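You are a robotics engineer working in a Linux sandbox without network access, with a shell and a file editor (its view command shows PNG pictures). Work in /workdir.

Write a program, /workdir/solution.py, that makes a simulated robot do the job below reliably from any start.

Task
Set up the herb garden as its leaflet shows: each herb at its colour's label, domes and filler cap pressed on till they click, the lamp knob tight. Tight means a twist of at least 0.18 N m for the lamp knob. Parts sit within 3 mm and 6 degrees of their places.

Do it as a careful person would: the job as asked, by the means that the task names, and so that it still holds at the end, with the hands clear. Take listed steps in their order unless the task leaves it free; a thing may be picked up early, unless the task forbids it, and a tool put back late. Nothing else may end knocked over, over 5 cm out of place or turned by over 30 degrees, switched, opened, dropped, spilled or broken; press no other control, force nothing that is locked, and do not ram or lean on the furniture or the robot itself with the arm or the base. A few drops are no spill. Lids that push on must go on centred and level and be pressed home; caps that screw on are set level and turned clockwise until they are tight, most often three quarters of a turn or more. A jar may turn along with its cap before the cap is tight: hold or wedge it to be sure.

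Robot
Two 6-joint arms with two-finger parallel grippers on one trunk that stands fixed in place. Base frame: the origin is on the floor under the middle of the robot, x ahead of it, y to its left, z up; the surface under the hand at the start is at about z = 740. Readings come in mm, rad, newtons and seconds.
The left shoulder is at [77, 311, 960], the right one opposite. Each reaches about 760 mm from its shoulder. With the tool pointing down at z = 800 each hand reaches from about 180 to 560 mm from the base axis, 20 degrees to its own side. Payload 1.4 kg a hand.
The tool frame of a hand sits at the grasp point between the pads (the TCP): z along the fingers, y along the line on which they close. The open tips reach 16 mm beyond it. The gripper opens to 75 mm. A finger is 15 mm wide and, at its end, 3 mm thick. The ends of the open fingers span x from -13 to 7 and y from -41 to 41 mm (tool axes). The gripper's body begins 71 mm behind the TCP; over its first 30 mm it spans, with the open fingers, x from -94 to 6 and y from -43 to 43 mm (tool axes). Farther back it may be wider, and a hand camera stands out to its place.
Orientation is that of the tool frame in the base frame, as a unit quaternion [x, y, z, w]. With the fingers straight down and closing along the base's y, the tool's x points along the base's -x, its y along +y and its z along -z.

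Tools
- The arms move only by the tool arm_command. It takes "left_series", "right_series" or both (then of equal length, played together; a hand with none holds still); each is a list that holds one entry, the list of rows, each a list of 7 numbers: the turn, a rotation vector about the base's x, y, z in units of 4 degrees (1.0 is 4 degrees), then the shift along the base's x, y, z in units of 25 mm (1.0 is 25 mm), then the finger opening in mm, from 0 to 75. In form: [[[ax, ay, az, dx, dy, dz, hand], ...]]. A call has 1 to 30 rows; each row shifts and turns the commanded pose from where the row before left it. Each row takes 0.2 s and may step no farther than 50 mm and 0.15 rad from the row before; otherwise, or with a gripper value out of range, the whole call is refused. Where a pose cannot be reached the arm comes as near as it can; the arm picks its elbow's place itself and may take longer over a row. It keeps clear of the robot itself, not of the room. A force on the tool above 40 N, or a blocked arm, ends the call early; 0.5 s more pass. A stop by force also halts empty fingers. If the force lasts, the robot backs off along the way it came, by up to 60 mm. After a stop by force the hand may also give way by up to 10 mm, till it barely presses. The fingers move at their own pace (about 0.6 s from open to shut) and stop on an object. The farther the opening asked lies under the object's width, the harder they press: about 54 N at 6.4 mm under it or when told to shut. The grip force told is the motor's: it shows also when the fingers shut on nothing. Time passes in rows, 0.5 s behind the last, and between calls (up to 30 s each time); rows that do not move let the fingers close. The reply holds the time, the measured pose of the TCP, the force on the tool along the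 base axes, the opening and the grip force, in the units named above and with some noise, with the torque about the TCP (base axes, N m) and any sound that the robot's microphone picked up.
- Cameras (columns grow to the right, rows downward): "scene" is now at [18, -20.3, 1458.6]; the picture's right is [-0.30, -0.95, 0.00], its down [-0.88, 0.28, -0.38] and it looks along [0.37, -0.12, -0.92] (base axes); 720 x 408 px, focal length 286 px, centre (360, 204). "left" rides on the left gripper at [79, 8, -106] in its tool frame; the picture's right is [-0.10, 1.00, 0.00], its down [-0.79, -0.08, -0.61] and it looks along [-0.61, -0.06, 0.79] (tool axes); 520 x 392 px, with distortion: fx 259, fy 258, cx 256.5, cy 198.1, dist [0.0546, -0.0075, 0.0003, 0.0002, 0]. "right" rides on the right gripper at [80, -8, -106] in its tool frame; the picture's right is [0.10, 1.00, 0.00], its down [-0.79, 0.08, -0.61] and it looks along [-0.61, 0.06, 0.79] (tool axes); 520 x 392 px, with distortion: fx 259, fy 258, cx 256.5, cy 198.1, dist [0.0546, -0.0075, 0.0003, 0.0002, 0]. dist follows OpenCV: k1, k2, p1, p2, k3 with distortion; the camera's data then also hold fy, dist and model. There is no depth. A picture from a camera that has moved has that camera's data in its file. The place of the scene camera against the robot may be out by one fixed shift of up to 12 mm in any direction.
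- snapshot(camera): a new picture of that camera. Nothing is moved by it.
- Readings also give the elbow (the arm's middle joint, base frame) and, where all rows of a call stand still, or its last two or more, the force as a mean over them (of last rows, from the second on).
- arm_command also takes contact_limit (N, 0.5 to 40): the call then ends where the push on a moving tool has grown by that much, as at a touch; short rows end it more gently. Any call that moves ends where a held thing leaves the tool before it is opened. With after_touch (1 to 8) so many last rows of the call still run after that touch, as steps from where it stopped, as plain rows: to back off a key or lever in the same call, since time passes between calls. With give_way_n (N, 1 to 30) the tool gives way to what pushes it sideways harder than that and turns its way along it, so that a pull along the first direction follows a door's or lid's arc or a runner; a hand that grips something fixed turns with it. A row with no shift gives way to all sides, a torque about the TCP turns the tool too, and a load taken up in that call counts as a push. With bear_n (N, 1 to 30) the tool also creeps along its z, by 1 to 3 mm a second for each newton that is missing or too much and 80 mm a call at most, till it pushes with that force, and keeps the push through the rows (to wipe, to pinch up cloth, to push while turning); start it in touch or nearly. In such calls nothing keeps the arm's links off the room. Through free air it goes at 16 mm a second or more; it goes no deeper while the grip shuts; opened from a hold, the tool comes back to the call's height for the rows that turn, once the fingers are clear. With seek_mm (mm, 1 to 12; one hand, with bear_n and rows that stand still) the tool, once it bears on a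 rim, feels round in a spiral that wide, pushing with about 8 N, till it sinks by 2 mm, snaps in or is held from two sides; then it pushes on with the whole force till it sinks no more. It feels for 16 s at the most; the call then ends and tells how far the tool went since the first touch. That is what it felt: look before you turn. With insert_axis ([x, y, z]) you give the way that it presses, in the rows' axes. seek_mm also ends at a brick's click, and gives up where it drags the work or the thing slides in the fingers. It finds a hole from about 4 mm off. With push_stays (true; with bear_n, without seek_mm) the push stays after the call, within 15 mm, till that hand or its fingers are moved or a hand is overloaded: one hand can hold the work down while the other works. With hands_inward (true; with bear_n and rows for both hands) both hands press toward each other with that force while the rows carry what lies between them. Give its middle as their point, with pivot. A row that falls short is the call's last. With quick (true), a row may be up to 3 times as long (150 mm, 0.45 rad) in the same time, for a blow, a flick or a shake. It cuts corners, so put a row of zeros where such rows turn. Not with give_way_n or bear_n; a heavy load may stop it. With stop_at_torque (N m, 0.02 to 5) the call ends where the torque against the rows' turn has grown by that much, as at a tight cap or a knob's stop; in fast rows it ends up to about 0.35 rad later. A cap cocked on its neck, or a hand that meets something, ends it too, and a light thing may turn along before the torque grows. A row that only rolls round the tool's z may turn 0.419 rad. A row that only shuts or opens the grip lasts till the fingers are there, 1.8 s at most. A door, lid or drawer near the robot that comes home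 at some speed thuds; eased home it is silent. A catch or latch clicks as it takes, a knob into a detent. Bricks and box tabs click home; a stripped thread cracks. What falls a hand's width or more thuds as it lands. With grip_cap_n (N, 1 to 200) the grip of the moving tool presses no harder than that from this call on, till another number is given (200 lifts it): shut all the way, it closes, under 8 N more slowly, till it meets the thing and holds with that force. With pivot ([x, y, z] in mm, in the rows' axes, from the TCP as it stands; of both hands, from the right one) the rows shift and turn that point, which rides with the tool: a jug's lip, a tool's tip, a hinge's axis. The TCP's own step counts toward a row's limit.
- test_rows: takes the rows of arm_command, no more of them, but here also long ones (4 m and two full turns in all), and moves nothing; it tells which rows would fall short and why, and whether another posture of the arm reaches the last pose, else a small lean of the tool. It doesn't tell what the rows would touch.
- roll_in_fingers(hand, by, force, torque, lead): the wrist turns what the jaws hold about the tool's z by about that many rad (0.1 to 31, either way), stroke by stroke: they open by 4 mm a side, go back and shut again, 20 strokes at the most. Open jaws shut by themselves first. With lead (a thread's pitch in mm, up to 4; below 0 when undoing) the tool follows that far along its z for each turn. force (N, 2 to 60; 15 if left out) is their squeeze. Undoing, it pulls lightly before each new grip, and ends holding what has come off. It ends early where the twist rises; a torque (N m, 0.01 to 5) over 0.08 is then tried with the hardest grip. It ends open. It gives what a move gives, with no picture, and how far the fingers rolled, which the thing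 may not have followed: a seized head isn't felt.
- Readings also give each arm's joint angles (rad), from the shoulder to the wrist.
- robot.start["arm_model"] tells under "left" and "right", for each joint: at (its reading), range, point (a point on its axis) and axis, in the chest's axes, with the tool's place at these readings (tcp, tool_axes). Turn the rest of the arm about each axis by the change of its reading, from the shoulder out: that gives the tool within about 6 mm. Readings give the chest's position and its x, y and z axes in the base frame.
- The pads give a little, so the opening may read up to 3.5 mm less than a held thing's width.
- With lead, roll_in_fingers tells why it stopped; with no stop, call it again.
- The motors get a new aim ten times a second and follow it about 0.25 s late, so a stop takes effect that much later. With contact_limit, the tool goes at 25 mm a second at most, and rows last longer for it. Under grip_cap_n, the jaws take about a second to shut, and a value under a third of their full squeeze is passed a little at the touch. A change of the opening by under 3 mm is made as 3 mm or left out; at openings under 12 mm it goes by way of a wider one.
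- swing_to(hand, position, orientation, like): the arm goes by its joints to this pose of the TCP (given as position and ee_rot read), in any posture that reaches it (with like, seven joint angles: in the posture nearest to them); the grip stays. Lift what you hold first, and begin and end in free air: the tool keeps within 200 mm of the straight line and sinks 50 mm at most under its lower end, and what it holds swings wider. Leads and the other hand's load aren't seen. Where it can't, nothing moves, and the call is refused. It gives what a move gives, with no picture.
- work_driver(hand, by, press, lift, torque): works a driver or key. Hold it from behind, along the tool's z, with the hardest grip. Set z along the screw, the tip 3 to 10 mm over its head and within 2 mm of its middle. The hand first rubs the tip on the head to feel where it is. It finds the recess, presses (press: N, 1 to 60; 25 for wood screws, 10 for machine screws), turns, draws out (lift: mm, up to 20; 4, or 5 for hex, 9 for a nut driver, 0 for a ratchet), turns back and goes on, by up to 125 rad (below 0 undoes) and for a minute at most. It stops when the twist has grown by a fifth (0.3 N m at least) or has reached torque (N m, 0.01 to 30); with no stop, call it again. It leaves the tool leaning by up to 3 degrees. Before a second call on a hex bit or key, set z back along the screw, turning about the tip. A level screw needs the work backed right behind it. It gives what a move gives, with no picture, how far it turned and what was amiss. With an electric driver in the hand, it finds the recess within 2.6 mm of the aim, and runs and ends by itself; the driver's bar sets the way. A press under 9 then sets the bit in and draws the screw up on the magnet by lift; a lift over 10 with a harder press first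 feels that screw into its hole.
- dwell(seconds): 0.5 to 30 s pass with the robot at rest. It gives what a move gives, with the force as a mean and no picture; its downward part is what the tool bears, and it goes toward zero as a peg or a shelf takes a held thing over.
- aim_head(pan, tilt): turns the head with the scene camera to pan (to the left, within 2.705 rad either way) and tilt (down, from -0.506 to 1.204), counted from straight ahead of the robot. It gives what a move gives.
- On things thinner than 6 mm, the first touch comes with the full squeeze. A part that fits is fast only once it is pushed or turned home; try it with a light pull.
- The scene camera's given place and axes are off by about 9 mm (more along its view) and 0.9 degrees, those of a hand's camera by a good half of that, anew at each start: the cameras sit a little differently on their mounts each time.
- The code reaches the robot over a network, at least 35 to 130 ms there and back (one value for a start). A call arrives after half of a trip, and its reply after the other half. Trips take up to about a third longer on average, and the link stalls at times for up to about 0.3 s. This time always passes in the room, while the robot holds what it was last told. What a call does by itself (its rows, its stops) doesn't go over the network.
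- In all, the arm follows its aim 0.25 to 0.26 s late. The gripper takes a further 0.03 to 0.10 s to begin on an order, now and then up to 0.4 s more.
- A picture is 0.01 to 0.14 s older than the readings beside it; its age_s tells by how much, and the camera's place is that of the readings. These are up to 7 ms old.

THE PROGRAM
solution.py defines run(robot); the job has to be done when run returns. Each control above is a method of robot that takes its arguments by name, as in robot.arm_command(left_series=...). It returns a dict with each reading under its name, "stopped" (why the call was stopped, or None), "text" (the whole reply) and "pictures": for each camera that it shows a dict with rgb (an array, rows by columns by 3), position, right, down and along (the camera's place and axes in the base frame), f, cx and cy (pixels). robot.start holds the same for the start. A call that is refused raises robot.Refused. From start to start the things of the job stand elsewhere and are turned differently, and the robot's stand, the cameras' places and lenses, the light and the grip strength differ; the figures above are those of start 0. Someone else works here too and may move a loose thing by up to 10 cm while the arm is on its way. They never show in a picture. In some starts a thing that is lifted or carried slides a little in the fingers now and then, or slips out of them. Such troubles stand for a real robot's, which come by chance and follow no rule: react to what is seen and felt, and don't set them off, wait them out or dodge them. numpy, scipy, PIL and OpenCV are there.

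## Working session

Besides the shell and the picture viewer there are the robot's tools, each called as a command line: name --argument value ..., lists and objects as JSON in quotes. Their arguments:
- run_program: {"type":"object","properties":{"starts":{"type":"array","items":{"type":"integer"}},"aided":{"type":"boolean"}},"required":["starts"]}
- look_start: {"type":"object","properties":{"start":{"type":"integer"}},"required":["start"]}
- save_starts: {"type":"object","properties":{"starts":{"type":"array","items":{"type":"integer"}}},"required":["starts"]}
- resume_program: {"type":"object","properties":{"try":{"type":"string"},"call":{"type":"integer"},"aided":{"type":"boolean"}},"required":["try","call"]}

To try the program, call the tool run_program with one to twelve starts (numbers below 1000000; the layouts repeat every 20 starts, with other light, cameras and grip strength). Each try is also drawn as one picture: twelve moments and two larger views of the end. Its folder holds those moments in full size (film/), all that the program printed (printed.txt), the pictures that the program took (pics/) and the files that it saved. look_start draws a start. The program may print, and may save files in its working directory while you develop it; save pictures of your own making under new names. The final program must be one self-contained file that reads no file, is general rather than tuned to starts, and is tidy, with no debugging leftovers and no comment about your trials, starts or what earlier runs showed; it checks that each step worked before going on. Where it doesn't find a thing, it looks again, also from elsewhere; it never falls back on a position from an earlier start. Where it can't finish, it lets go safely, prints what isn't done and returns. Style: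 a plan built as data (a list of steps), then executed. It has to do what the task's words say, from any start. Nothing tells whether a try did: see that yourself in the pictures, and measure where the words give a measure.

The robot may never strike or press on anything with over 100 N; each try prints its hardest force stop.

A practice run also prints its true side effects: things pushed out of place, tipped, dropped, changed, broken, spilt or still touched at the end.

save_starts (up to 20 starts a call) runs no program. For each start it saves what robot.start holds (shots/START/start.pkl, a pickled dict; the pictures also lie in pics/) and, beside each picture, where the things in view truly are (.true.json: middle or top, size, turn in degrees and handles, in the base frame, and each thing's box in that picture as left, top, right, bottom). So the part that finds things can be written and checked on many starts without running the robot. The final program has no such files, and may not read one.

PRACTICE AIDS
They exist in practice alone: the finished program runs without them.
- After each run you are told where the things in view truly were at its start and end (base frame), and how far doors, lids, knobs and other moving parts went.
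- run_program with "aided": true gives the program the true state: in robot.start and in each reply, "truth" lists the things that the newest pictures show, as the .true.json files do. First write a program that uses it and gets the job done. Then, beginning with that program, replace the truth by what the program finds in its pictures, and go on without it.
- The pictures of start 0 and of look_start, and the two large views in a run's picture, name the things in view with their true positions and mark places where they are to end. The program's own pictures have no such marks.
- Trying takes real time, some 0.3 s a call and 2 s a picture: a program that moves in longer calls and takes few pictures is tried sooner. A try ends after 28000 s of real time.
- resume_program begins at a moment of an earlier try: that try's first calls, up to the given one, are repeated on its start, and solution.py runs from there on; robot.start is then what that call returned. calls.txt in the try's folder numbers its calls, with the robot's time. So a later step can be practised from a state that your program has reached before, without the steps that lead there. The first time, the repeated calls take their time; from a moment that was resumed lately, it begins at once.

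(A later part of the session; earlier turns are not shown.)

View /workdir/pics/m.png

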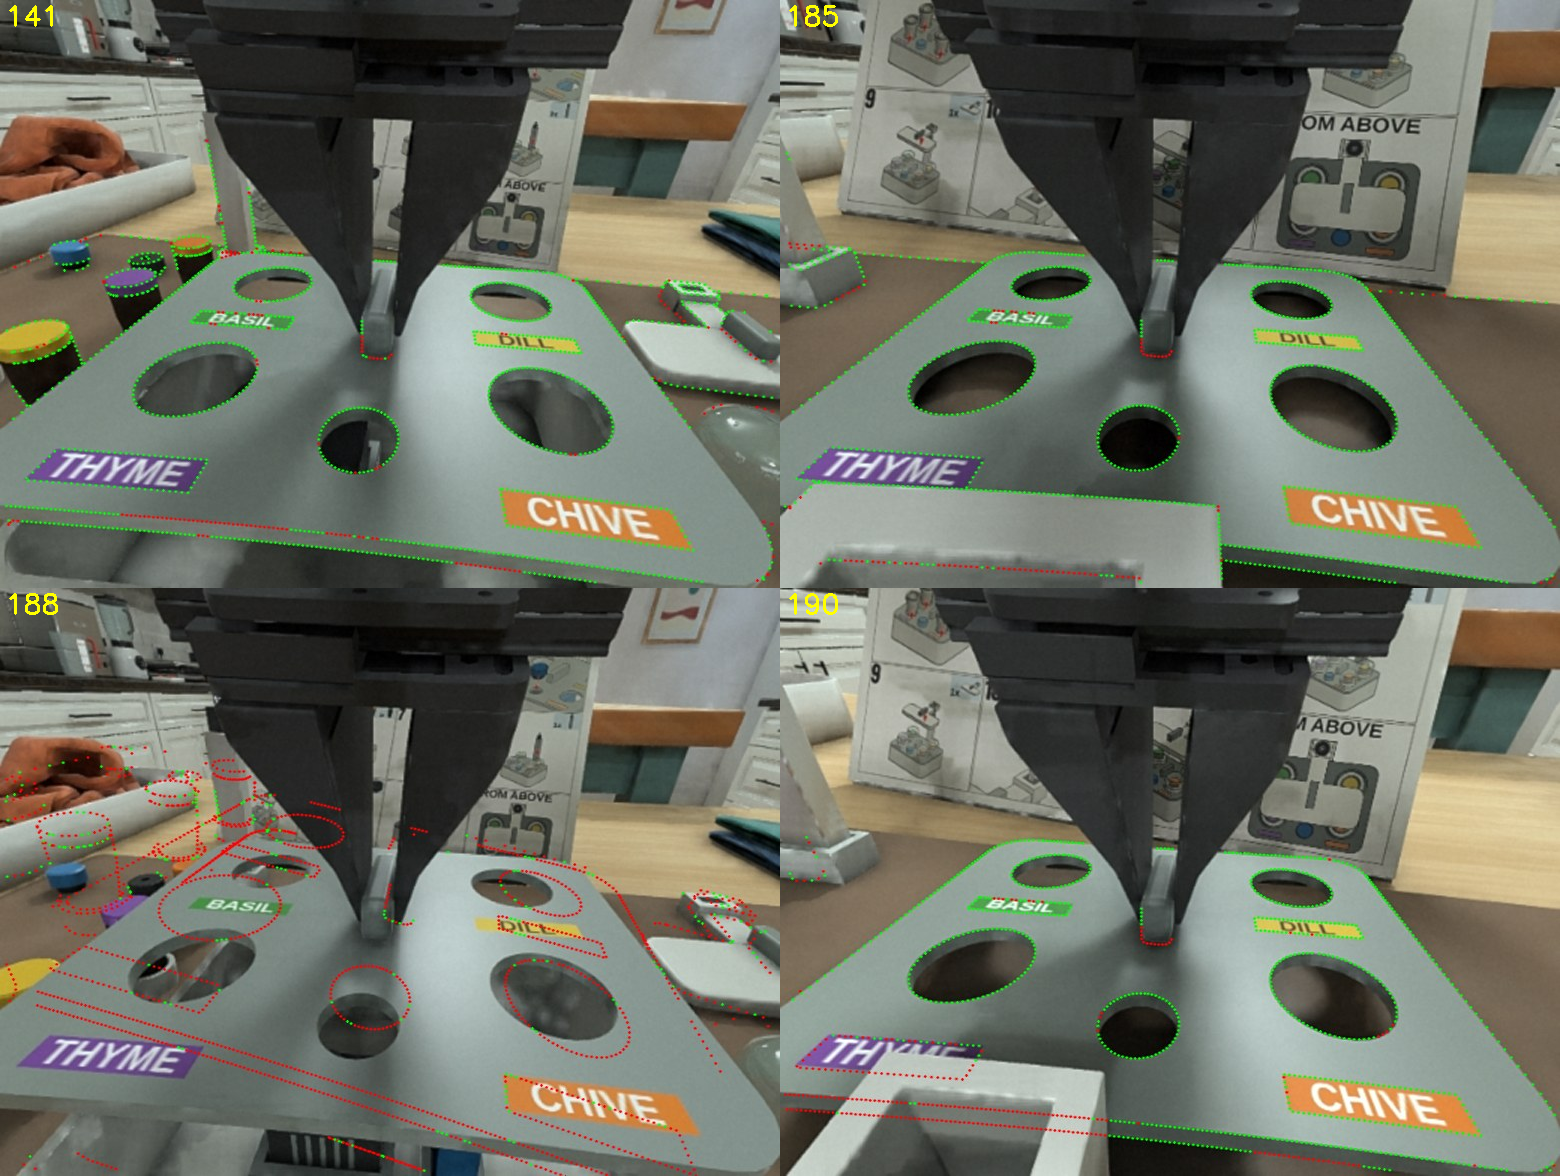

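```bash
cd /workdir; ls; ls src dev; wc -l src/*.py dev/*.py; cat src/a_geom.py src/b_kit.py
```

```text
dev
pics
runs
shots
solution.py
src
start0
tab.py
dev:
__pycache__
ba.py
ba1.pkl
ba2.pkl
ba2.py
base.py
cam.py
crop.py
dims.json
ed.py
err.pkl
fing.pkl
geo2.py
harness.py
kin.py
kitp.py
lk.py
mont.py
par.sh
replay.py
rs.py
rv.sh
st.sh
survey.pkl
t1.py
t10.py
t11.py
t12.py
t13.py
t14.py
t15.py
t16.py
t17.py
t18.py
t19.py
t2.py
t20.py
t21.py
t22.py
t23.py
t24.py
t25.py
t26.py
t27.py
t28.py
t3.py
t30.py
t31.py
t32.py
t33.py
t4.py
t5.py
t6.py
t7.py
t8.py
t9.py
vis.py
x_knob.py
zm.py
zr.py

src:
__pycache__
a_geom.py
b_kit.py
c_chain.py
d_sight.py
e_arm.py
f_bench.py
g_way.py
h_skills.py
i_job.py
   318 src/a_geom.py
   135 src/b_kit.py
    64 src/c_chain.py
   238 src/d_sight.py
   145 src/e_arm.py
   225 src/f_bench.py
   115 src/g_way.py
   250 src/h_skills.py
   101 src/i_job.py
   111 dev/ba.py
   111 dev/ba2.py
    36 dev/base.py
    16 dev/cam.py
    14 dev/crop.py
     6 dev/ed.py
    45 dev/geo2.py
    86 dev/harness.py
    31 dev/kin.py
    53 dev/kitp.py
     7 dev/lk.py
    15 dev/mont.py
    99 dev/replay.py
    16 dev/rs.py
    17 dev/t1.py
    63 dev/t10.py
    10 dev/t11.py
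    26 dev/t12.py
     8 dev/t13.py
    19 dev/t14.py
    28 dev/t15.py
    21 dev/t16.py
     6 dev/t17.py
    16 dev/t18.py
    22 dev/t19.py
     6 dev/t2.py
    24 dev/t20.py
    12 dev/t21.py
    12 dev/t22.py
     6 dev/t23.py
     6 dev/t24.py
    11 dev/t25.py
    16 dev/t26.py
    19 dev/t27.py
    47 dev/t28.py
    10 dev/t3.py
    16 dev/t30.py
    14 dev/t31.py
    30 dev/t32.py
    30 dev/t33.py
    10 dev/t4.py
     7 dev/t5.py
    25 dev/t6.py
    13 dev/t7.py
    17 dev/t8.py
    15 dev/t9.py
    29 dev/vis.py
    35 dev/x_knob.py
     9 dev/zm.py
     9 dev/zr.py
  2901 total
import contextlib
import dataclasses
import functools
import itertools

import cv2
import numpy as np
from scipy.linalg import block_diag
from scipy.ndimage import maximum_filter1d
from scipy.spatial import ConvexHull
from scipy.spatial.transform import Rotation

# ---------------------------------------------------------------- poses (4 x 4, mm)

UP = np.array([0.0, 0.0, 1.0])
TABLE = 745.0                                             # roughly; the pictures tell the rest


def pose(at=(0, 0, 0), turn=None):
    T = np.eye(4)
    T[:3, 3] = at
    if turn is not None:
        T[:3, :3] = turn
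    return T


def spin(vector):
    return cv2.Rodrigues(np.asarray(vector, float))[0]


def spin_of(turn):
    return Rotation.from_matrix(turn[:3, :3]).as_rotvec()


def about(axis, degrees):
    return spin(np.eye(3)["xyz".index(axis)] * np.radians(degrees))


def inverse(T):
    return pose(-T[:3, :3].T @ T[:3, 3], T[:3, :3].T)


def carry(T, points):
    return np.asarray(points, float) @ T[:3, :3].T + T[:3, 3]


def nudged(T, step):
    """T shifted by step[:3] and turned about its own origin by step[3:], in the outer axes."""
    return pose(T[:3, 3] + step[:3], spin(step[3:]) @ T[:3, :3])


def between(A, B):
    """The step that nudges A to B."""
    return np.r_[B[:3, 3] - A[:3, 3], spin_of(B[:3, :3] @ A[:3, :3].T)]


def apart(A, B):
    """How far two poses differ, in mm at a hand's breadth from their origins."""
    return np.linalg.norm(between(A, B) * np.repeat([1, 100], 3))


def yaw_of(T):
    return np.degrees(np.arctan2(-T[0, 1], T[1, 1]))


def lean_of(T):
    return np.degrees(np.arccos(np.clip(T[2, 2], -1, 1)))


def raised(T, height):
    return pose(height * UP) @ T


def lying(T, level):
    """The pose, flat on the table."""
    return pose((*T[:2, 3], level), about("z", yaw_of(T)))


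def unit(v):
    return v / (np.linalg.norm(v, axis=-1, keepdims=True) + 1e-12)


def best(rated):
    """Of some (merit, item), the item with the greatest merit."""
    return max(rated, key=lambda pair: pair[0])[1]


# ---------------------------------------------------------------- shapes

MAT, GLASS, SHEEN = (122, 98, 80), (134, 134, 120), (200, 185, 165)


def ring(radius, z, half=(0, 0), at=(0, 0), n=10):
    """The line at `radius` round a rectangle of `half` sides: a circle, a rounded or (n = 0) a sharp rectangle."""
    points = []
    for k, sign in enumerate(np.array([(1, 1), (-1, 1), (-1, -1), (1, -1)])):
        if n == 0:
            points.append(sign * (np.array(half) + radius))
            continue
        for a in (k + np.arange(n + any(half)) / n) * np.pi / 2:
            points.append(sign * half + radius * np.array([np.cos(a), np.sin(a)]))
    return np.c_[np.array(points) + at, np.full(len(points), float(z))]


def sweep(profile, half=(0, 0), at=(0, 0), n=10, tube=False):
    """A solid from rings (radius, z), listed from the bottom out, up and in again."""
    rings = [ring(r, z, half, at, n) for r, z in profile]
    m, count = len(rings[0]), len(rings)
    faces = []
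    for k in range(count if tube else count - 1):
        a, b = k * m, (k + 1) % count * m
        for i in range(m):
            j = (i + 1) % m
            faces += [(a + i, a + j, b + j), (a + i, b + j, b + i)]
    if not tube:
        top = (count - 1) * m
        for i in range(1, m - 1):
            faces += [(0, i + 1, i), (top, top + i, top + i + 1)]
    return np.vstack(rings), np.array(faces)


def block(half, low, high, at=(0, 0)):
    return sweep([(0, low), (0, high)], half, at, 0)


def frame(half, wall, low, high, at=(0, 0)):
    return sweep([(0, low), (wall, low), (wall, high), (0, high)], half, at, 0, True)


def hull(points):
    points = np.array(points, float)
    h = ConvexHull(points, qhull_options="QJ")
    faces = h.simplices.copy()
    a, b, c = points[faces].transpose(1, 0, 2)
    flip = np.sum(np.cross(b - a, c - a) * h.equations[:, :3], 1) < 0
    faces[flip] = faces[flip, ::-1]
    return points, faces


def patch(line):
    """A flat mark that looks up: a label, or the mouth of a hole."""
    return line + 0.02 * UP, np.array([(0, i, i + 1) for i in range(1, len(line) - 1)])


class Shape:
    """Coloured solids; gives the edges that a camera would see, and what a ray meets."""

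    def __init__(self, solids):
        self.clear, self.shiny = solids[0][0] == GLASS, solids[0][0] == SHEEN
        starts = np.cumsum([0] + [len(points) for _, (points, _) in solids])
        self.points = np.vstack([points for _, (points, _) in solids])
        self.faces = np.vstack([faces + start for (_, (_, faces)), start in zip(solids, starts)])
        self.colours = np.vstack([np.tile(colour, (len(faces), 1)) for colour, (_, faces) in solids]).astype(float)
        a, b, c = self.points[self.faces].transpose(1, 0, 2)
        self.normals = unit(np.cross(b - a, c - a))
        sides = {}
        for k, face in enumerate(self.faces.tolist()):
            for i, j in zip(face, face[1:] + face[:1]):
                sides[i, j] = k
        edges = np.array([(i, j, k, sides.get((j, i), k)) for (i, j), k in sides.items() if i < j or (j, i) not in sides])
        bend = np.sum(self.normals[edges[:, 2]] * self.normals[edges[:, 3]], 1)
        bend[edges[:, 2] == edges[:, 3]] = 0
        edges, self.sharp = edges[bend < 0.99999], bend[bend < 0.99999] < 0.6
        self.ends, self.left, self.right = edges[:, :2], self.normals[edges[:, 2]], self.normals[edges[:, 3]]
        self.middle = (self.points.min(0) + self.points.max(0)) / 2
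        self.radius = np.linalg.norm(self.points - self.middle, axis=1).max()

    def outline(self, eye, focal, spacing):
        """Edge numbers and places along them, about `spacing` pixels apart, seen from `eye`."""
        a, b = self.points[self.ends].transpose(1, 0, 2)
        sight = eye - (a + b) / 2
        distance = np.maximum(np.linalg.norm(sight, axis=1), 30)
        left, right = np.sum(self.left * sight, 1) > 0, np.sum(self.right * sight, 1) > 0
        seen = np.flatnonzero((left != right) | (self.sharp & left & right))
        length = np.linalg.norm(np.cross((b - a)[seen], unit(sight[seen])), axis=1) * focal / distance[seen]
        total = np.r_[0, np.cumsum(length)]
        marks = np.arange(spacing / 2, total[-1], spacing)
        k = np.searchsorted(total, marks) - 1
        return seen[k], (marks - total[k]) / length[k]

    @functools.lru_cache(maxsize=None)
    def skin(self, spacing):
        """Points all over the faces, about so far apart."""
        found = []
        for a, b, c in self.points[self.faces]:
            n = int(np.linalg.norm([b - a, c - b, a - c], axis=1).max() / spacing * 2) + 1
            i, j = np.nonzero(np.add.outer(range(n + 1), range(n + 1)) <= n)
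            found.append(a + np.outer(i / n, b - a) + np.outer(j / n, c - a))
        found = np.vstack([self.points] + found)
        return found[np.unique(np.round(found / spacing), axis=0, return_index=True)[1]]

    def cast(self, eye, rays):
        """For unit rays from `eye`: the numbers of those that meet a face, how far off, and which face."""
        towards = self.middle - eye
        near = np.flatnonzero(towards @ towards - np.maximum(rays @ towards, 0) ** 2 < self.radius ** 2)
        front = np.flatnonzero(np.sum((self.points[self.faces[:, 0]] - eye) * self.normals, 1) < 0)
        if not len(near) or not len(front):
            return near[:0], near[:0], near[:0]
        a, b, c = (self.points[self.faces[front]] - eye).transpose(1, 0, 2)
        u, v, w = (rays[near] @ np.cross(p, q).T for p, q in ((b, a), (c, b), (a, c)))
        i, j = np.nonzero((u >= 0) & (v >= 0) & (w >= 0))
        return near[i], np.sum(a * np.cross(c, b), 1)[j] / (u[i, j] + v[i, j] + w[i, j] + 1e-9), front[j]


class Ground(Shape):
    """The mat: its rim is a landmark, and it hides nothing."""

    def outline(self, eye, focal, spacing):
        return super().outline(eye, focal, 2.5 * spacing)

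    def cast(self, eye, rays):
        return np.zeros((3, 0), int)


def cast(things, eye, rays):
    """Distance, shaded colour and number (-1: none) of the first thing on each ray; things are (shape, pose)."""
    depth, colour, owner = np.full(len(rays), 1e4), np.tile(np.array(MAT, float), (len(rays), 1)), np.full(len(rays), -1)
    for k, (shape, T) in enumerate(things):
        i, far, face = shape.cast(carry(inverse(T), eye), rays @ T[:3, :3])
        order = np.argsort(-far)
        order = order[far[order] < depth[i[order]]]
        i, face = i[order], face[order]
        depth[i], owner[i] = far[order], k
        colour[i] = shape.colours[face] * (1 - (0.15 if shape.clear else 0.38) * (1 - shape.normals[face] @ T[2, :3]))[:, None]
    return depth, colour, owner


# ---------------------------------------------------------------- pictures

def hues(colour):
    """Log brightness, redness and yellowness."""
    red, green, blue = np.moveaxis(np.maximum(np.asarray(colour, np.float32)[..., :3], 0), -1, 0)
    total = red + green + blue + 60
    return np.stack([np.log(total), (red - green) / total, (green - blue) / total], -1)


def kinship(seen, expected):
    """From 1 for hues that the same stuff shows in some light, to 0."""
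    miss, vivid = (seen - expected) ** 2, 0.022 + 0.3 * np.linalg.norm(expected[..., 1:], axis=-1)
    return np.exp(-0.5 * (miss[..., 0] / 0.3 ** 2 + (miss[..., 1] + miss[..., 2]) / vivid ** 2))


class Picture:
    """tone holds the colours, balanced on the mat, and as a fourth channel the green tint of clear plastic."""

    def __init__(self, data):
        self.rgb = np.asarray(data["rgb"])
        self.height, self.width = self.rgb.shape[:2]
        self.focal = np.array([data["f"], data.get("fy", data["f"])], float)
        self.centre = np.array([data["cx"], data["cy"]], float) - 0.5 * ("dist" not in data)
        self.dist = np.array(data.get("dist", np.zeros(5)), float)
        axes = np.array([data["right"], data["down"], data["along"]], float).T
        self.told = pose(data["position"], Rotation.from_matrix(axes).as_matrix())
        self.pose = self.told
        tone = cv2.GaussianBlur(self.rgb.astype(np.float32), (0, 0), 0.6)
        grid = np.mgrid[4:self.width:6, 4:self.height:6].reshape(2, -1).T
        x, y, _ = self.on_level(grid, TABLE).T
        colours = tone[grid[:, 1], grid[:, 0]][(np.abs(x - 480) < 200) & (np.abs(y) < 360)]
        mat = np.array(MAT) * (0.97, 1.04, 1.08)
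        for width in (0.03, 0.02, 0.015, 0.015):
            weight = np.exp(-0.5 * np.sum(((hues(colours) - hues(mat)) / [10 * width, width, width]) ** 2, 1))
            mat = (weight @ colours + 10 * mat) / (weight.sum() + 10)
        tone *= MAT / mat
        tint = cv2.GaussianBlur(np.clip(-2000 * hues(tone)[..., 1], -160, 10), (0, 0), 1.2)
        self.tone = np.dstack([tone, tint])

    def blurred(self, sigma):
        return cv2.GaussianBlur(self.tone, (0, 0), max(sigma, 0.1))

    def pixels(self, local):
        """Pixels of points given in the camera's frame."""
        flat = local[..., :2] / np.maximum(local[..., 2:], 1e-3)
        r2 = np.minimum(np.sum(flat ** 2, -1, keepdims=True), 3)
        k1, k2, p1, p2, k3 = self.dist
        x, y = flat[..., :1], flat[..., 1:]
        skew = np.concatenate([2 * p1 * x * y + p2 * (r2 + 2 * x * x), p1 * (r2 + 2 * y * y) + 2 * p2 * x * y], -1)
        return (flat * (1 + r2 * (k1 + r2 * (k2 + r2 * k3))) + skew) * self.focal + self.centre

    def project(self, points):
        return self.pixels(carry(inverse(self.pose), points))

    def rays(self, pixels):
        K = np.array([[self.focal[0], 0, self.centre[0]], [0, self.focal[1], self.centre[1]], [0, 0, 1]])
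        flat = cv2.undistortPoints(np.asarray(pixels, float).reshape(-1, 1, 2), K, self.dist)[:, 0]
        return unit(np.c_[flat, np.ones(len(flat))] @ self.pose[:3, :3].T)

    def on_level(self, pixels, z):
        rays, eye = self.rays(pixels), self.pose[:3, 3]
        return eye + rays * ((z - eye[2]) / np.minimum(rays[:, 2:], -1e-3))

    def inside(self, pixels, border=3):
        return np.all((pixels > border) & (pixels < [self.width - 1 - border, self.height - 1 - border]), -1)

    def sample(self, pixels, image=None):
        pixels = np.asarray(pixels, np.float32)
        grid = pixels.reshape(len(pixels), -1, 2)
        image = self.tone if image is None else image
        out = np.vstack([cv2.remap(image, g[..., 0], g[..., 1], cv2.INTER_LINEAR, borderMode=cv2.BORDER_REPLICATE)
                         for g in np.array_split(grid, len(grid) // 30000 + 1)])
        return out.reshape(pixels.shape[:-1] + image.shape[2:])

    def edges(self, pixels, normals, contrast, reach, floor=2.0):
        """For each point the offset of the likeliest edge along its normal, and that edge's weight (0: none)."""
        steps = np.arange(-reach - 1, reach + 1.01, 0.5)
        line = pixels[:, None] + steps[:, None] * normals[:, None]
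        side = 1.2 * normals[:, None, ::-1] * [1, -1]
        colour = (self.sample(line - side) + self.sample(line) + self.sample(line + side)) / 3
        change = colour[:, 2:] - colour[:, :-2]
        known = np.linalg.norm(contrast, axis=1, keepdims=True) > 12
        slope = np.where(known, np.einsum("nkc,nc->nk", change, unit(contrast)), np.linalg.norm(change[..., :3], axis=2)) / 3 ** 0.5
        before, at, after, steps = slope[:, :-2], slope[:, 1:-1], slope[:, 2:], steps[2:-2]
        peak = (at >= before) & (at > after) & (at > floor)
        merit = peak * np.sqrt(np.abs(at)) * np.exp(-0.5 * (steps / (0.6 * reach)) ** 2)
        row, k = np.arange(len(pixels)), merit.argmax(1)
        before, at, after = before[row, k], at[row, k], after[row, k]
        offset = steps[k] + 0.25 * (after - before) / np.maximum(2 * at - before - after, 1e-6)
        found = peak[row, k]
        return np.where(found, offset, 0), found * np.where(known[:, 0], 1, 0.3) * at ** 2 / (at ** 2 + (2.5 * floor) ** 2)
from a_geom import *

# ---------------------------------------------------------------- the kit (mm; origins at the middle of the foot, x to the back)

WHITE, PALE, GREY, BLACK = (245, 236, 225), (180, 172, 160), (153, 153, 143), (66, 63, 60)
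STEEL, RUBBER, HOLE = (170, 165, 155), (48, 48, 48), (60, 49, 40)
BLUE, FOAM, SOIL = (80, 135, 182), (42, 102, 152), (50, 34, 22)
HERBS = {"basil": (80, 150, 68), "dill": (234, 185, 57), "thyme": (144, 91, 163), "chive": (234, 126, 59)}
HOLES = [(36, -52), (36, 52), (-26, -52), (-26, 52)]
LABELS = [(5.2, -52.2), (5.2, 52.2), (-58.4, -52.2), (-58.4, 52.2)]
FILLER, SOCKET, PUMP_POCKET, FILTER_POCKET = (-44, 0), (85, 0), (0, 22), (0, -24)
TANK, RIM, FLOOR, DECK_TOP = (68.1, 88.2), 58, 6, 12


def slab(half, corner, profile, at=(0, 0), n=5):
    return sweep([(corner + out, z) for out, z in profile], np.subtract(half, corner), at, n)


def handle(half, x, low, high):
    return slab(half, 2.5, [(0, low), (0, high - 2.5), (-0.7, high - 0.7), (-2.4, high)], (x, 0), 2)


def deck_solids(herbs=()):
    return ([(GREY, slab(TANK, 16, [(0, 7), (0, DECK_TOP)])), (GREY, handle((18.4, 5), 7, DECK_TOP, 29)),
             (HOLE, patch(ring(10.2, DECK_TOP, at=FILLER)))] + [(HOLE, patch(ring(16.6, DECK_TOP, at=at))) for at in HOLES]
            + [(HERBS[herb], patch(ring(0, DECK_TOP, (4.1, 18), at, 0))) for herb, at in zip(herbs, LABELS)])


class Kind:
    """A sort of part. folds: how many ways round it looks the same (0: round); tips: the height at which the fingertips
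    hold it; widths: its width between them, by the tool's yaw on it; squeeze: the grip that it takes (N)."""

    def __init__(self, solids, count=1, folds=0, tips=None, widths=None, squeeze=None, hold=0, shape=Shape):
        self.solids, self.shape, self.count, self.folds = solids, shape(solids), count, folds
        self.tips, self.widths, self.squeeze, self.hold = tips, widths, squeeze, hold
        self.height = self.shape.points[:, 2].max()

    def stances(self):
        """The poses in which it can lie on a level, upright first."""
        points, found = self.shape.points, [np.eye(4)]
        weight = self.shape.skin(4).mean(0)
        for axis in "yx"[:1 + bool(self.folds)]:
            turns = np.array([about(axis, angle) for angle in range(-20, 201)])
            heights = -((points - weight) @ turns[:, 2].T).min(0)
            for k in range(50, 201):
                if heights[k] == heights[k - 20:k + 21].min() and heights[k] < min(heights[k - 20], heights[k + 20]) - 0.5:
                    found += [pose((0, 0, -(points @ turns[k, 2]).min()), turns[k])] * (axis == "y" or k < 190)
        return found


KIT = {
    "tank": Kind([(WHITE, slab(TANK, 16, [(0, 0), (0, RIM), (-4, RIM), (-4, FLOOR)])), (WHITE, frame((7.2, 12.5), 6.3, 20, 56, SOCKET)),
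                  (PALE, patch(ring(12, FLOOR, np.subtract(TANK, 16), n=5))),
                  (GREY, frame((15, 21), 4, FLOOR, 16, PUMP_POCKET)), (GREY, frame((17.8, 7.9), 3, FLOOR, 17.7, FILTER_POCKET))],
                 folds=1, tips=36, widths={90: 4}, squeeze=50, hold=-66),
    "deck": Kind(deck_solids(), folds=1, tips=15, widths={0: 10}, squeeze=50, hold=3),
    "lamp": Kind([(WHITE, slab((32, 75), 14, [(-1.5, 0), (0, 1.5), (0, 10.1), (-1.5, 11.6)])), (GREY, handle((20.6, 5.8), 13.3, 11.6, 26.8)),
                  (WHITE, block((20.4, 13), 0, 10.7, (52.4, 0))), (WHITE, frame((5.5, 8.2), 6.8, 0, 18.3, SOCKET))],
                 folds=1, tips=14.5, widths={0: 11.6}, squeeze=50, hold=13.7),
    "mast": Kind([(SHEEN, slab((6.9, 11.9), 1.2, [(0, 0), (0, 135.5)], n=1)), (BLACK, block((5.4, 8.2), 135.5, 153.7)),
                  (STEEL, sweep([(2.7, 153.7), (2.7, 168)], n=4))], folds=2, tips=100, widths={0: 24, 90: 14}, squeeze=35),
    "pump": Kind([(BLACK, block((14, 19.8), 0, 31.2)), (GREY, sweep([(4.5, 31.2), (4.5, 44)], n=5))],
                 folds=2, tips=16, widths={0: 40, 90: 28}, squeeze=25),
    "filter": Kind([(FOAM, block((17, 7), 0, 34))], folds=2, tips=18, widths={0: 14, 90: 34}, squeeze=25),
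    "basket": Kind([(WHITE, sweep([(12.1, 0), (16.7, 38), (20.6, 38), (20.6, 45.8), (19.6, 47.6), (14.4, 47.6), (13.2, 46), (9.5, 4)]))],
                   count=4, tips=41, widths={0: 41}, squeeze=10),
    **{herb: Kind([(SOIL, sweep([(9.2, 0), (12.3, 36), (12.4, 50.2)])), (colour, sweep([(12.5, 50.2), (12.5, 56)]))],
                  tips=47, widths={0: 25}, squeeze=6) for herb, colour in HERBS.items()},
    "cap": Kind([(BLUE, sweep([(13, 8), (13, 18.8), (11.5, 20.5)])), (RUBBER, sweep([(9, 0), (9, 8)]))], tips=11, widths={0: 26}, squeeze=15),
    "knob": Kind([(BLACK, sweep([(7.7, 0), (7.7, 5), (12.2, 5), (12.2, 16)])), ((5, 5, 5), patch(ring(3, 16, n=5)))],
                 tips=5.5, widths={0: 24.5}, squeeze=25),
    "dome": Kind([(GLASS, sweep([(22.9, 0), (22.2, 23), (20.4, 28), (13.3, 33.8), (1, 35.8)]))],
                 count=4, tips=12, widths={0: 47}, squeeze=8),
    "holder": Kind([(STEEL, sweep([(11.2, 0), (14.6, 0), (14.6, 14), (11.2, 14)], tube=True))], count=0),
    "stand": Kind([(STEEL, frame((7.8, 12.9), 4, 0, 17.8))], count=0, folds=2),
    "mat": Kind([(MAT, slab((169.5, 349.5), 19.5, [(0, -9), (0, 0)]))], count=0, folds=2, shape=Ground),
}
STANDS_IN = {"mast": "stand", **{herb: "holder" for herb in HERBS}}
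MAST_IN_STAND = Shape(KIT["mast"].solids + KIT["stand"].solids)
TANK_IN_SHADE = Shape(KIT["tank"].solids[:2] + [(HOLE, patch(ring(16, RIM, np.subtract(TANK, 16), n=5)))])


class Thing:
    """Something in the room. host is what it has been built onto, stand what it came in."""

    def __init__(self, name, T, shape=None):
        self.name, self.kind, self.pose = name, KIT.get(name), T
        self.shape = shape or self.kind.shape
        self.host = self.stand = None
        self.lost = False

    @property
    def middle(self):
        return carry(self.pose, self.shape.middle)

    @property
    def in_stand(self):
        return bool(self.stand) and np.linalg.norm(between(self.stand.pose, self.pose)[:3]) < 8

    def covers(self, other):
        """Whether the other's middle lies over this thing's ground plan."""
        plan = carry(self.pose, self.shape.points)[:, :2].astype(np.float32)
        return cv2.pointPolygonTest(cv2.convexHull(plan), other.middle[:2].tolist(), True) > -6


# ---------------------------------------------------------------- the hand (tool frame)

# Cuts through a finger: z, then x of its edges near to and far from the camera, then y of its inner and outer face.
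FINGER = np.array([(-63.3, 8.6, -89.7, 3.1, 22.6), (-54.2, 7.7, -67.8, 2.7, 22.7), (-31, 6.1, -48.5, 2.3, 14.9),
                   (-12.2, 6.1, -30.7, 0.7, 7), (15.7, 5.1, -7.6, 0, 2.6)])
TIP, PAD = np.array([-1.5, 0, 15.7]), np.array([-2.0, 0, 10])


def finger(side, pad=0.0):
    cuts = FINGER + pad * np.array([0.5, 1, -1, -1, 1])
    points = np.array([[(near, inner, z), (near, outer, z), (far, outer, z), (far, inner, z)] for z, near, far, inner, outer in cuts])
    faces = sweep([(0, z) for z in cuts[:, 0]], (1, 1), n=0)[1]
    return Shape([(RUBBER, (points.reshape(-1, 3) * [1, side, 1], faces[:, ::side]))])


FINGERS = {side: finger(side) for side in (1, -1)}
SCREENS = {side: finger(side, 1.0) for side in (1, -1)}
BODY = Shape([(RUBBER, block((53, 50), -101, -60, (-43, 0))), (RUBBER, block((45, 42), -190, -101, (-44, 0)))])
CAMERA = Shape([(RUBBER, hull([(x + dx, y, z + dz) for x, z, r in ((82, -109, 17), (5, -170, 10))
                               for dx in (-r, r) for dz in (-r, r) for y in (-r - 8, r + 8)]))])


def hand_parts(tool, width):
    """What of a hand hides things from its camera."""
    return [Thing("finger", tool @ pose((0, side * width / 2, 0)), SCREENS[side]) for side in (1, -1)] + [Thing("hand", tool, BODY)]


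def hand_points(width):
    """Points all over a hand that is open so wide."""
    return np.vstack([FINGERS[side].skin(5) + (0, side * width / 2, 0) for side in (1, -1)] + [BODY.skin(12), CAMERA.skin(10)])
```

```bash
cd /workdir; cat src/c_chain.py src/d_sight.py
```

```text
from a_geom import *

# ---------------------------------------------------------------- kinematics

DOWN = np.diag([-1.0, 1.0, -1.0])


def pointing(yaw, tilt):
    """The tool turned by yaw about the vertical, its fingers leaning away from the camera by tilt."""
    return about("z", yaw) @ about("y", -tilt) @ DOWN


class Chain:
    """One arm's joints. Joint angles and poses may come in stacks."""

    def __init__(self, start, side):
        model = start["arm_model"][side]
        chest = pose(start["chest position"], Rotation.from_matrix(np.transpose(start["chest axes"])).as_matrix())
        self.real = real = np.linalg.norm(model["axis"], axis=1) > 0.5
        self.rest = np.array(model["at"])[real]
        self.low, self.high = np.array(model["range"])[real].T
        self.points = carry(chest, model["point"])[real]
        self.axes = unit(np.array(model["axis"])[real]) @ chest[:3, :3].T
        self.tool = chest @ pose(model["tcp"], Rotation.from_matrix(np.transpose(model["tool_axes"])).as_matrix())
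        self.twists = np.zeros((6, 4, 4))
        self.twists[:, :3, :3] = np.cross(np.eye(3), self.axes[:, None])
        self.bend(np.zeros(15))

    def bend(self, flaws):
        """Shifts the joints' zeros (6 numbers), the tool on the wrist (6) and the whole arm (3)."""
        self.rest, self.points = self.rest - flaws[:6], self.points + flaws[12:]
        self.tool = pose(flaws[12:]) @ self.tool @ pose(flaws[6:9], spin(flaws[9:12]))
        self.twists[:, :3, 3] = np.cross(self.points, self.axes)

    def bending(self, q):
        """How the tool shifts and turns with each flaw."""
        T, J = self.forward(q)
        return np.c_[J, np.kron(np.eye(2), T[:3, :3]), np.eye(6, 3)]

    def forward(self, q):
        """The tool's pose, and how it shifts and turns with each joint."""
        turn = (q - self.rest)[..., None, None]
        links = np.eye(4) + np.sin(turn) * self.twists + (1 - np.cos(turn)) * (self.twists @ self.twists)
        for k in range(1, 6):
            links[..., k, :, :] = links[..., k - 1, :, :] @ links[..., k, :, :]
        T = links[..., 5, :, :] @ self.tool
        axes = np.einsum("...kij,kj->...ki", links[..., :3, :3], self.axes)
        points = np.einsum("...kij,kj->...ki", links[..., :3, :3], self.points) + links[..., :3, 3]
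        return T, np.concatenate([np.cross(axes, T[..., None, :3, 3] - points), axes], -1).swapaxes(-1, -2)

    def solve(self, T, q, rounds=30):
        """Joint angles near q for the pose T, and by how many mm they miss it."""
        q = np.broadcast_to(q, T.shape[:-2] + (6,)).copy()
        scale = np.array([1, 1, 1, 200, 200, 200])
        for _ in range(rounds):
            now, J = self.forward(q)
            turn = Rotation.from_matrix(T[..., :3, :3] @ now[..., :3, :3].swapaxes(-1, -2)).as_rotvec()
            miss = np.concatenate([T[..., :3, 3] - now[..., :3, 3], turn], -1) * scale
            if np.abs(miss).max() < 0.003:
                break
            J = J * scale[:, None]
            step = np.linalg.solve(J.swapaxes(-1, -2) @ J + 60 * np.eye(6), J.swapaxes(-1, -2) @ miss[..., None])[..., 0]
            q = np.clip(q + step / np.maximum(1, np.abs(step).max(-1, keepdims=True) / 0.4), self.low, self.high)
        return q, np.linalg.norm(miss, axis=-1)
from b_kit import *

# ---------------------------------------------------------------- fitting outlines to a picture

PRIOR = 1.5                                               # what a pose's spread counts for beside one clear edge point


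def loose(shift, rise, lean, yaw):
    """How far a pose may be out: mm along the table and upright, degrees about a level and the upright axis."""
    return np.diag(np.r_[shift, shift, rise, np.radians([lean, lean, yaw])])


class Outline:
    """The edges of some things that a picture should show; screens only hide them. Once the things are nearly
    placed, the colours of bare metal and of the background are taken from the picture.
    A row holds: the thing's number, a point and its edge's direction, the contrast across it, and which way is outward."""

    def __init__(self, picture, things, screens=(), placed=False):
        self.picture, self.things = picture, things
        eye, parts = picture.pose[:3, 3], []
        for k, thing in enumerate(things):
            edge, along = thing.shape.outline(carry(inverse(thing.pose), eye), picture.focal[0], 2.5)
            a, b = thing.shape.points[thing.shape.ends[edge]].transpose(1, 0, 2)
            parts.append(np.c_[np.full(len(edge), k), a + (b - a) * along[:, None], unit(b - a), np.zeros((len(edge), 5))])
        self.rows = np.vstack(parts)
        local = carry(inverse(picture.pose), self.lines()[0])
        self.rows = self.rows[picture.inside(picture.pixels(local)) & (np.abs(local[:, :2]).max(1) < 1.5 * local[:, 2] - 20)]
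        if not len(self.rows):
            return
        points, pixels, normals = self.lines()
        rays = picture.rays(np.r_[pixels + 0.5 * normals, pixels - 0.5 * normals])
        solid = [(thing.shape, thing.pose) for thing in [*things, *screens]]
        depth, colour, owner = (a.reshape((2, -1) + a.shape[1:]) for a in cast(solid, eye, rays))
        if placed:
            beyond = picture.sample(np.stack([pixels + 3.5 * normals, pixels - 3.5 * normals]))
            unknown = np.array([shape.shiny for shape, _ in solid] + [True])[owner]
            colour = np.where(unknown[..., None], beyond[..., :3], colour)
        glass = np.array([shape.clear for shape, _ in solid] + [False])[owner]
        self.rows[:, 7:10] = (colour[0] - colour[1]) * ~glass.any(0)[:, None]
        self.rows[:, 10] = 60.0 * (1 * glass[0] - glass[1]) * (owner.min(0) < 0)
        self.rows[:, 11] = (1 * (owner[1] == self.owner) - (owner[0] == self.owner)) * (0.5 + glass.any(0))
        clear = depth.min(0) > np.linalg.norm(points - eye, axis=1) - 3
        screened = np.any((owner >= len(things)) & (depth < np.linalg.norm(points - eye, axis=1) + 3), 0)
        self.rows = self.rows[clear & ~screened & (np.linalg.norm(self.rows[:, 7:11], axis=1) > 12)]

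    @property
    def owner(self):
        return self.rows[:, 0].astype(int)

    def lines(self):
        """Where the samples are now: in space, in the picture, and the normals of their edges there."""
        T = np.array([thing.pose for thing in self.things])[self.owner]
        points = np.einsum("nij,nj->ni", T[:, :3, :3], self.rows[:, 1:4]) + T[:, :3, 3]
        pixels = self.picture.project(points)
        ahead = self.picture.project(points + 0.1 * np.einsum("nij,nj->ni", T[:, :3, :3], self.rows[:, 4:7]))
        return points, pixels, unit(ahead - pixels)[:, ::-1] * [1, -1]

    def measure(self, reach):
        """Per sample: the offset of the likeliest edge, and its weight."""
        return self.picture.edges(*self.lines()[1:], self.rows[:, 7:11], reach)

    def motions(self, freedoms):
        """How each sample moves in the picture with each of the freedoms' steps."""
        points, pixels, _ = self.lines()
        slope = np.stack([self.picture.project(points + 0.01 * e) - pixels for e in np.eye(3)], -1) / 0.01
        columns = []
        for free in freedoms:
            sign = np.array([thing in free.group for thing in self.things], float)[self.owner] - (self.picture in free.group)
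            columns.append(sign[:, None, None] * np.dstack([slope, np.cross((points - free.centre)[:, None], slope)]) @ free.spread)
        return np.dstack(columns)

    def agreement(self):
        """Per thing: the share of its samples that lie on an edge, and their number."""
        if not len(self.rows):
            return {thing: (0.0, 0) for thing in self.things}
        offset, weight = self.measure(2)
        strength = np.minimum(np.linalg.norm(self.rows[:, 7:11], axis=1), 80)
        hit = (np.abs(offset) < 1.1) * np.minimum(weight / np.minimum(strength / 130, 0.5), 1)
        good, total, count = (np.bincount(self.owner, w, len(self.things)) for w in (hit * strength, strength, None))
        return {thing: (good[k] / max(total[k], 1), count[k]) for k, thing in enumerate(self.things)}


def share_of(shares, things, most=np.inf):
    """How well some things show together, each counting for so many points at most; and at how many points."""
    share, count = np.transpose([shares[thing] for thing in things])
    count = np.minimum(count, most)
    return share @ count / max(count.sum(), 1), count.sum()


def move(group, change):
    for member in group:
        member.pose = change @ member.pose


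def put(group, poses):
    for member, T in zip(group, poses):
        member.pose = T


class Freedom:
    """Things and pictures that may move as one, turning about a centre; moved counts in units of the spread."""

    def __init__(self, group, spread, centre=None):
        self.group, self.spread, self.moved = group, spread, np.zeros(6)
        self.centre = group[0].middle if centre is None else centre

    def go(self, moved):
        was, now = (nudged(pose(self.centre), self.spread @ step) for step in (self.moved, moved))
        move(self.group, now @ inverse(was))
        self.moved = moved


def fit(views, freedoms, *stages, placed=True):
    """Lays things' outlines on the edges in some views (picture, things, screens), and tells how the last view agrees.
    Each stage draws the outlines anew and lists how far off edges are sought. Things may look a little swollen or shrunk."""
    for reaches in stages:
        outlines = [Outline(*view, placed) for view in views]
        swell = block_diag(*[outline.rows[:, 11:] * np.eye(len(outline.things))[outline.owner] for outline in outlines])
        swell = swell[:, swell.any(0)]
        for reach in reaches if len(swell) > 5 else ():
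            seen = [outline for outline in outlines if len(outline.rows)]
            offset, weight = np.hstack([outline.measure(reach) for outline in seen])
            J = np.c_[np.vstack([np.einsum("ni,nik->nk", outline.lines()[2], outline.motions(freedoms)) for outline in seen]), swell]
            moved, step = np.concatenate([free.moved for free in freedoms] + [np.zeros(swell.shape[1])]), np.zeros(J.shape[1])
            for _ in range(5):
                trust = weight / (1 + ((offset - J @ step) / (0.3 * reach)) ** 2)
                step = np.linalg.solve(J.T @ (J * trust[:, None]) + PRIOR * np.eye(len(step)), J.T @ (trust * offset) - PRIOR * moved)
            for k, free in enumerate(freedoms):
                free.go((moved + step)[6 * k:6 * k + 6])
    return outlines[-1].agreement()


def scatter(view, free, width):
    """Tries thousands of moves of a freedom, so many spreads wide and then ever closer round the best, for the one
    that lays most samples on edges."""
    outline = Outline(*view)
    if len(outline.rows) < 12:
        return
    draw, picture = np.random.default_rng(0), outline.picture
    chance = np.bincount(outline.owner)[outline.owner] ** -0.5
    use = draw.choice(len(chance), min(len(chance), 160), replace=False, p=chance / chance.sum())
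    pixels, normals = (a[use, None] for a in outline.lines()[1:])
    motions, contrast, elite = outline.motions([free])[use], unit(outline.rows[use, 7:11]), np.zeros((1, 6))
    for count, size, blur in ((6000, 1, 2), (2000, 0.35, 1.6), (1500, 0.15, 1.2), (1000, 0.06, 1)):
        tries = np.r_[elite, elite[draw.integers(len(elite), size=count)] + draw.normal(0, width * size, (count, 6))]
        at, soft = pixels + (motions @ (tries - free.moved).T).swapaxes(1, 2), picture.blurred(blur)
        change = picture.sample(at + 1.4 * blur * normals, soft) - picture.sample(at - 1.4 * blur * normals, soft)
        merit = np.tanh(np.einsum("nkc,nc->nk", change, contrast) / 30).mean(0) - 0.015 * np.linalg.norm(tries, axis=1) / width
        elite = tries[np.argsort(-merit)[:12]]
    free.go(elite[0])


def refit(view, free, widths, bonus=0.0, least=0.0):
    """Searches ever wider till the view agrees well, and keeps what agrees best for how far it moves things.
    A move has to gain the bonus, and to reach the least share. Tells the agreement."""
    start, shares = free.moved, Outline(*view, True).agreement()
    rated = [(max(share_of(shares, view[1], 200)[0] + bonus, least), (start, shares))]
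    for width in widths:
        if max(merit for merit, _ in rated) < 0.7:
            free.go(start)
            if width:
                scatter(view, free, width)
            shares = fit([view], [free], (3, 3) if width else (5, 4), (3, 2))
            rated.append((share_of(shares, view[1], 200)[0] - min(0.02 * np.linalg.norm(free.moved), 0.3), (free.moved, shares)))
    moved, shares = best(rated)
    free.go(moved)
    return shares


# ---------------------------------------------------------------- searching a picture

@functools.lru_cache(maxsize=None)
def template(shape, azimuth, elevation):
    """Points on a shape and just outside its outline as seen from that side (degrees), the shape's hues there,
    and what each point counts for when it shows that hue."""
    right, up, back = (about("z", azimuth + 90) @ about("x", 90 - elevation)).T
    flat = (shape.points - shape.middle) @ np.c_[right, up]
    low, high = flat.min(0), flat.max(0)
    margin = 3 + 0.1 * (high - low).min()
    counts = np.round(np.sqrt(260 * (high - low + 2 * margin) / (high - low + 2 * margin)[::-1])).astype(int)
    u, v = np.meshgrid(*map(np.linspace, low - margin, high + margin, counts))
    board = shape.middle + u.reshape(-1, 1) * right + v.reshape(-1, 1) * up
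    eye = shape.middle + 600 * back
    rays = unit(board - eye)
    depth, colour, owner = cast([(shape, np.eye(4))], eye, rays)
    on = owner == 0
    distance = np.linalg.norm(board[~on, None] - board[on], axis=2)
    rim = np.abs(distance.min(1) - margin) < 0.6 * margin
    shades = hues(np.r_[colour[on], colour[on][distance[rim].argmin(1)]])
    worth = 1.05 - kinship(hues(MAT), shades)
    worth[:on.sum()] /= worth[:on.sum()].sum()
    worth[on.sum():] /= -worth[on.sum():].sum() / 0.8
    return np.r_[(eye + rays * depth[:, None])[on], board[~on][rim]], shades, worth


def likeness(picture, shape, poses, blur):
    """How well the picture's colours show the shape at each of these poses (1 at best)."""
    view = unit(np.einsum("nji,nj->ni", poses[:, :3, :3], picture.pose[:3, 3] - poses[:, :3, 3]) - shape.middle)
    sides = np.round(np.degrees(np.c_[np.arctan2(view[:, 1], view[:, 0]) / 20, np.arcsin(view[:, 2]) / 12])).astype(int)
    local, soft, score = inverse(picture.pose) @ poses, hues(picture.blurred(blur)), np.zeros(len(poses))
    for side in np.unique(sides, axis=0):
        use = np.flatnonzero(np.all(sides == side, 1))
        points, shades, worth = template(shape, 20 * side[0], 12 * side[1])
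        pixels = picture.pixels((points @ local[use, :3, :3].swapaxes(1, 2) + local[use, None, :3, 3]).astype(np.float32))
        score[use] = np.where(picture.inside(pixels, 0), kinship(picture.sample(pixels, soft), shades), 0.3) @ worth
    return score


def search(picture, shape, folds, stance, low, high, wanted):
    """The likeliest poses of a shape that rests in `stance` somewhere between the corners low and high."""
    girth = np.ptp(carry(stance, shape.points)[:, :2], axis=0).min()
    step, turn = 2 + min(girth / 5, 12), np.radians(min(30, 1500 / shape.radius))
    eye = picture.pose[:3, 3]
    yaws = np.arange(0, 2 * np.pi / folds, turn) if folds else [0]
    grid = np.stack(np.meshgrid(np.arange(low[0], high[0], step), np.arange(low[1], high[1], step), yaws), -1).reshape(-1, 3)

    def poses(places):
        T = np.tile(np.eye(4), (len(places), 1, 1))
        yaw = places[:, 2] if folds else np.arctan2(eye[1] - places[:, 1], eye[0] - places[:, 0])
        T[:, :2, 3], T[:, :3, :3] = places[:, :2], Rotation.from_rotvec(yaw[:, None] * UP).as_matrix()
        return T @ stance

    middles = carry(inverse(picture.pose), (poses(grid) @ np.r_[shape.middle, 1])[:, :3])
    seen = picture.inside(picture.pixels(middles)) & (np.abs(middles[:, :2]).max(1) < 1.5 * middles[:, 2] - 30)
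    if not seen.any():
        return []
    grid, scale = grid[seen], picture.focal[0] / np.median(middles[seen, 2])
    peaks = []
    for place in grid[np.argsort(-likeness(picture, shape, poses(grid), 0.15 * step * scale))[:2000]]:
        if len(peaks) < 2 * wanted + 6 and all(np.hypot(*(place - other)[:2]) > 1.5 * step or abs(place[2] - other[2]) > 1.5 * turn for other in peaks):
            peaks.append(place)
    peaks = np.array(peaks)
    pattern = np.stack(np.meshgrid([0, -step, step], [0, -step, step], [0, -turn, turn] if folds else [0]), -1).reshape(-1, 3)
    for size in (0.6, 0.4, 0.25, 0.12):
        near = peaks[:, None] + size * pattern
        score = likeness(picture, shape, poses(near.reshape(-1, 3)), 0).reshape(len(peaks), -1)
        peaks = near[np.arange(len(peaks)), score.argmax(1)]
    return sorted(zip(score.max(1), poses(peaks)), key=lambda found: -found[0])
```

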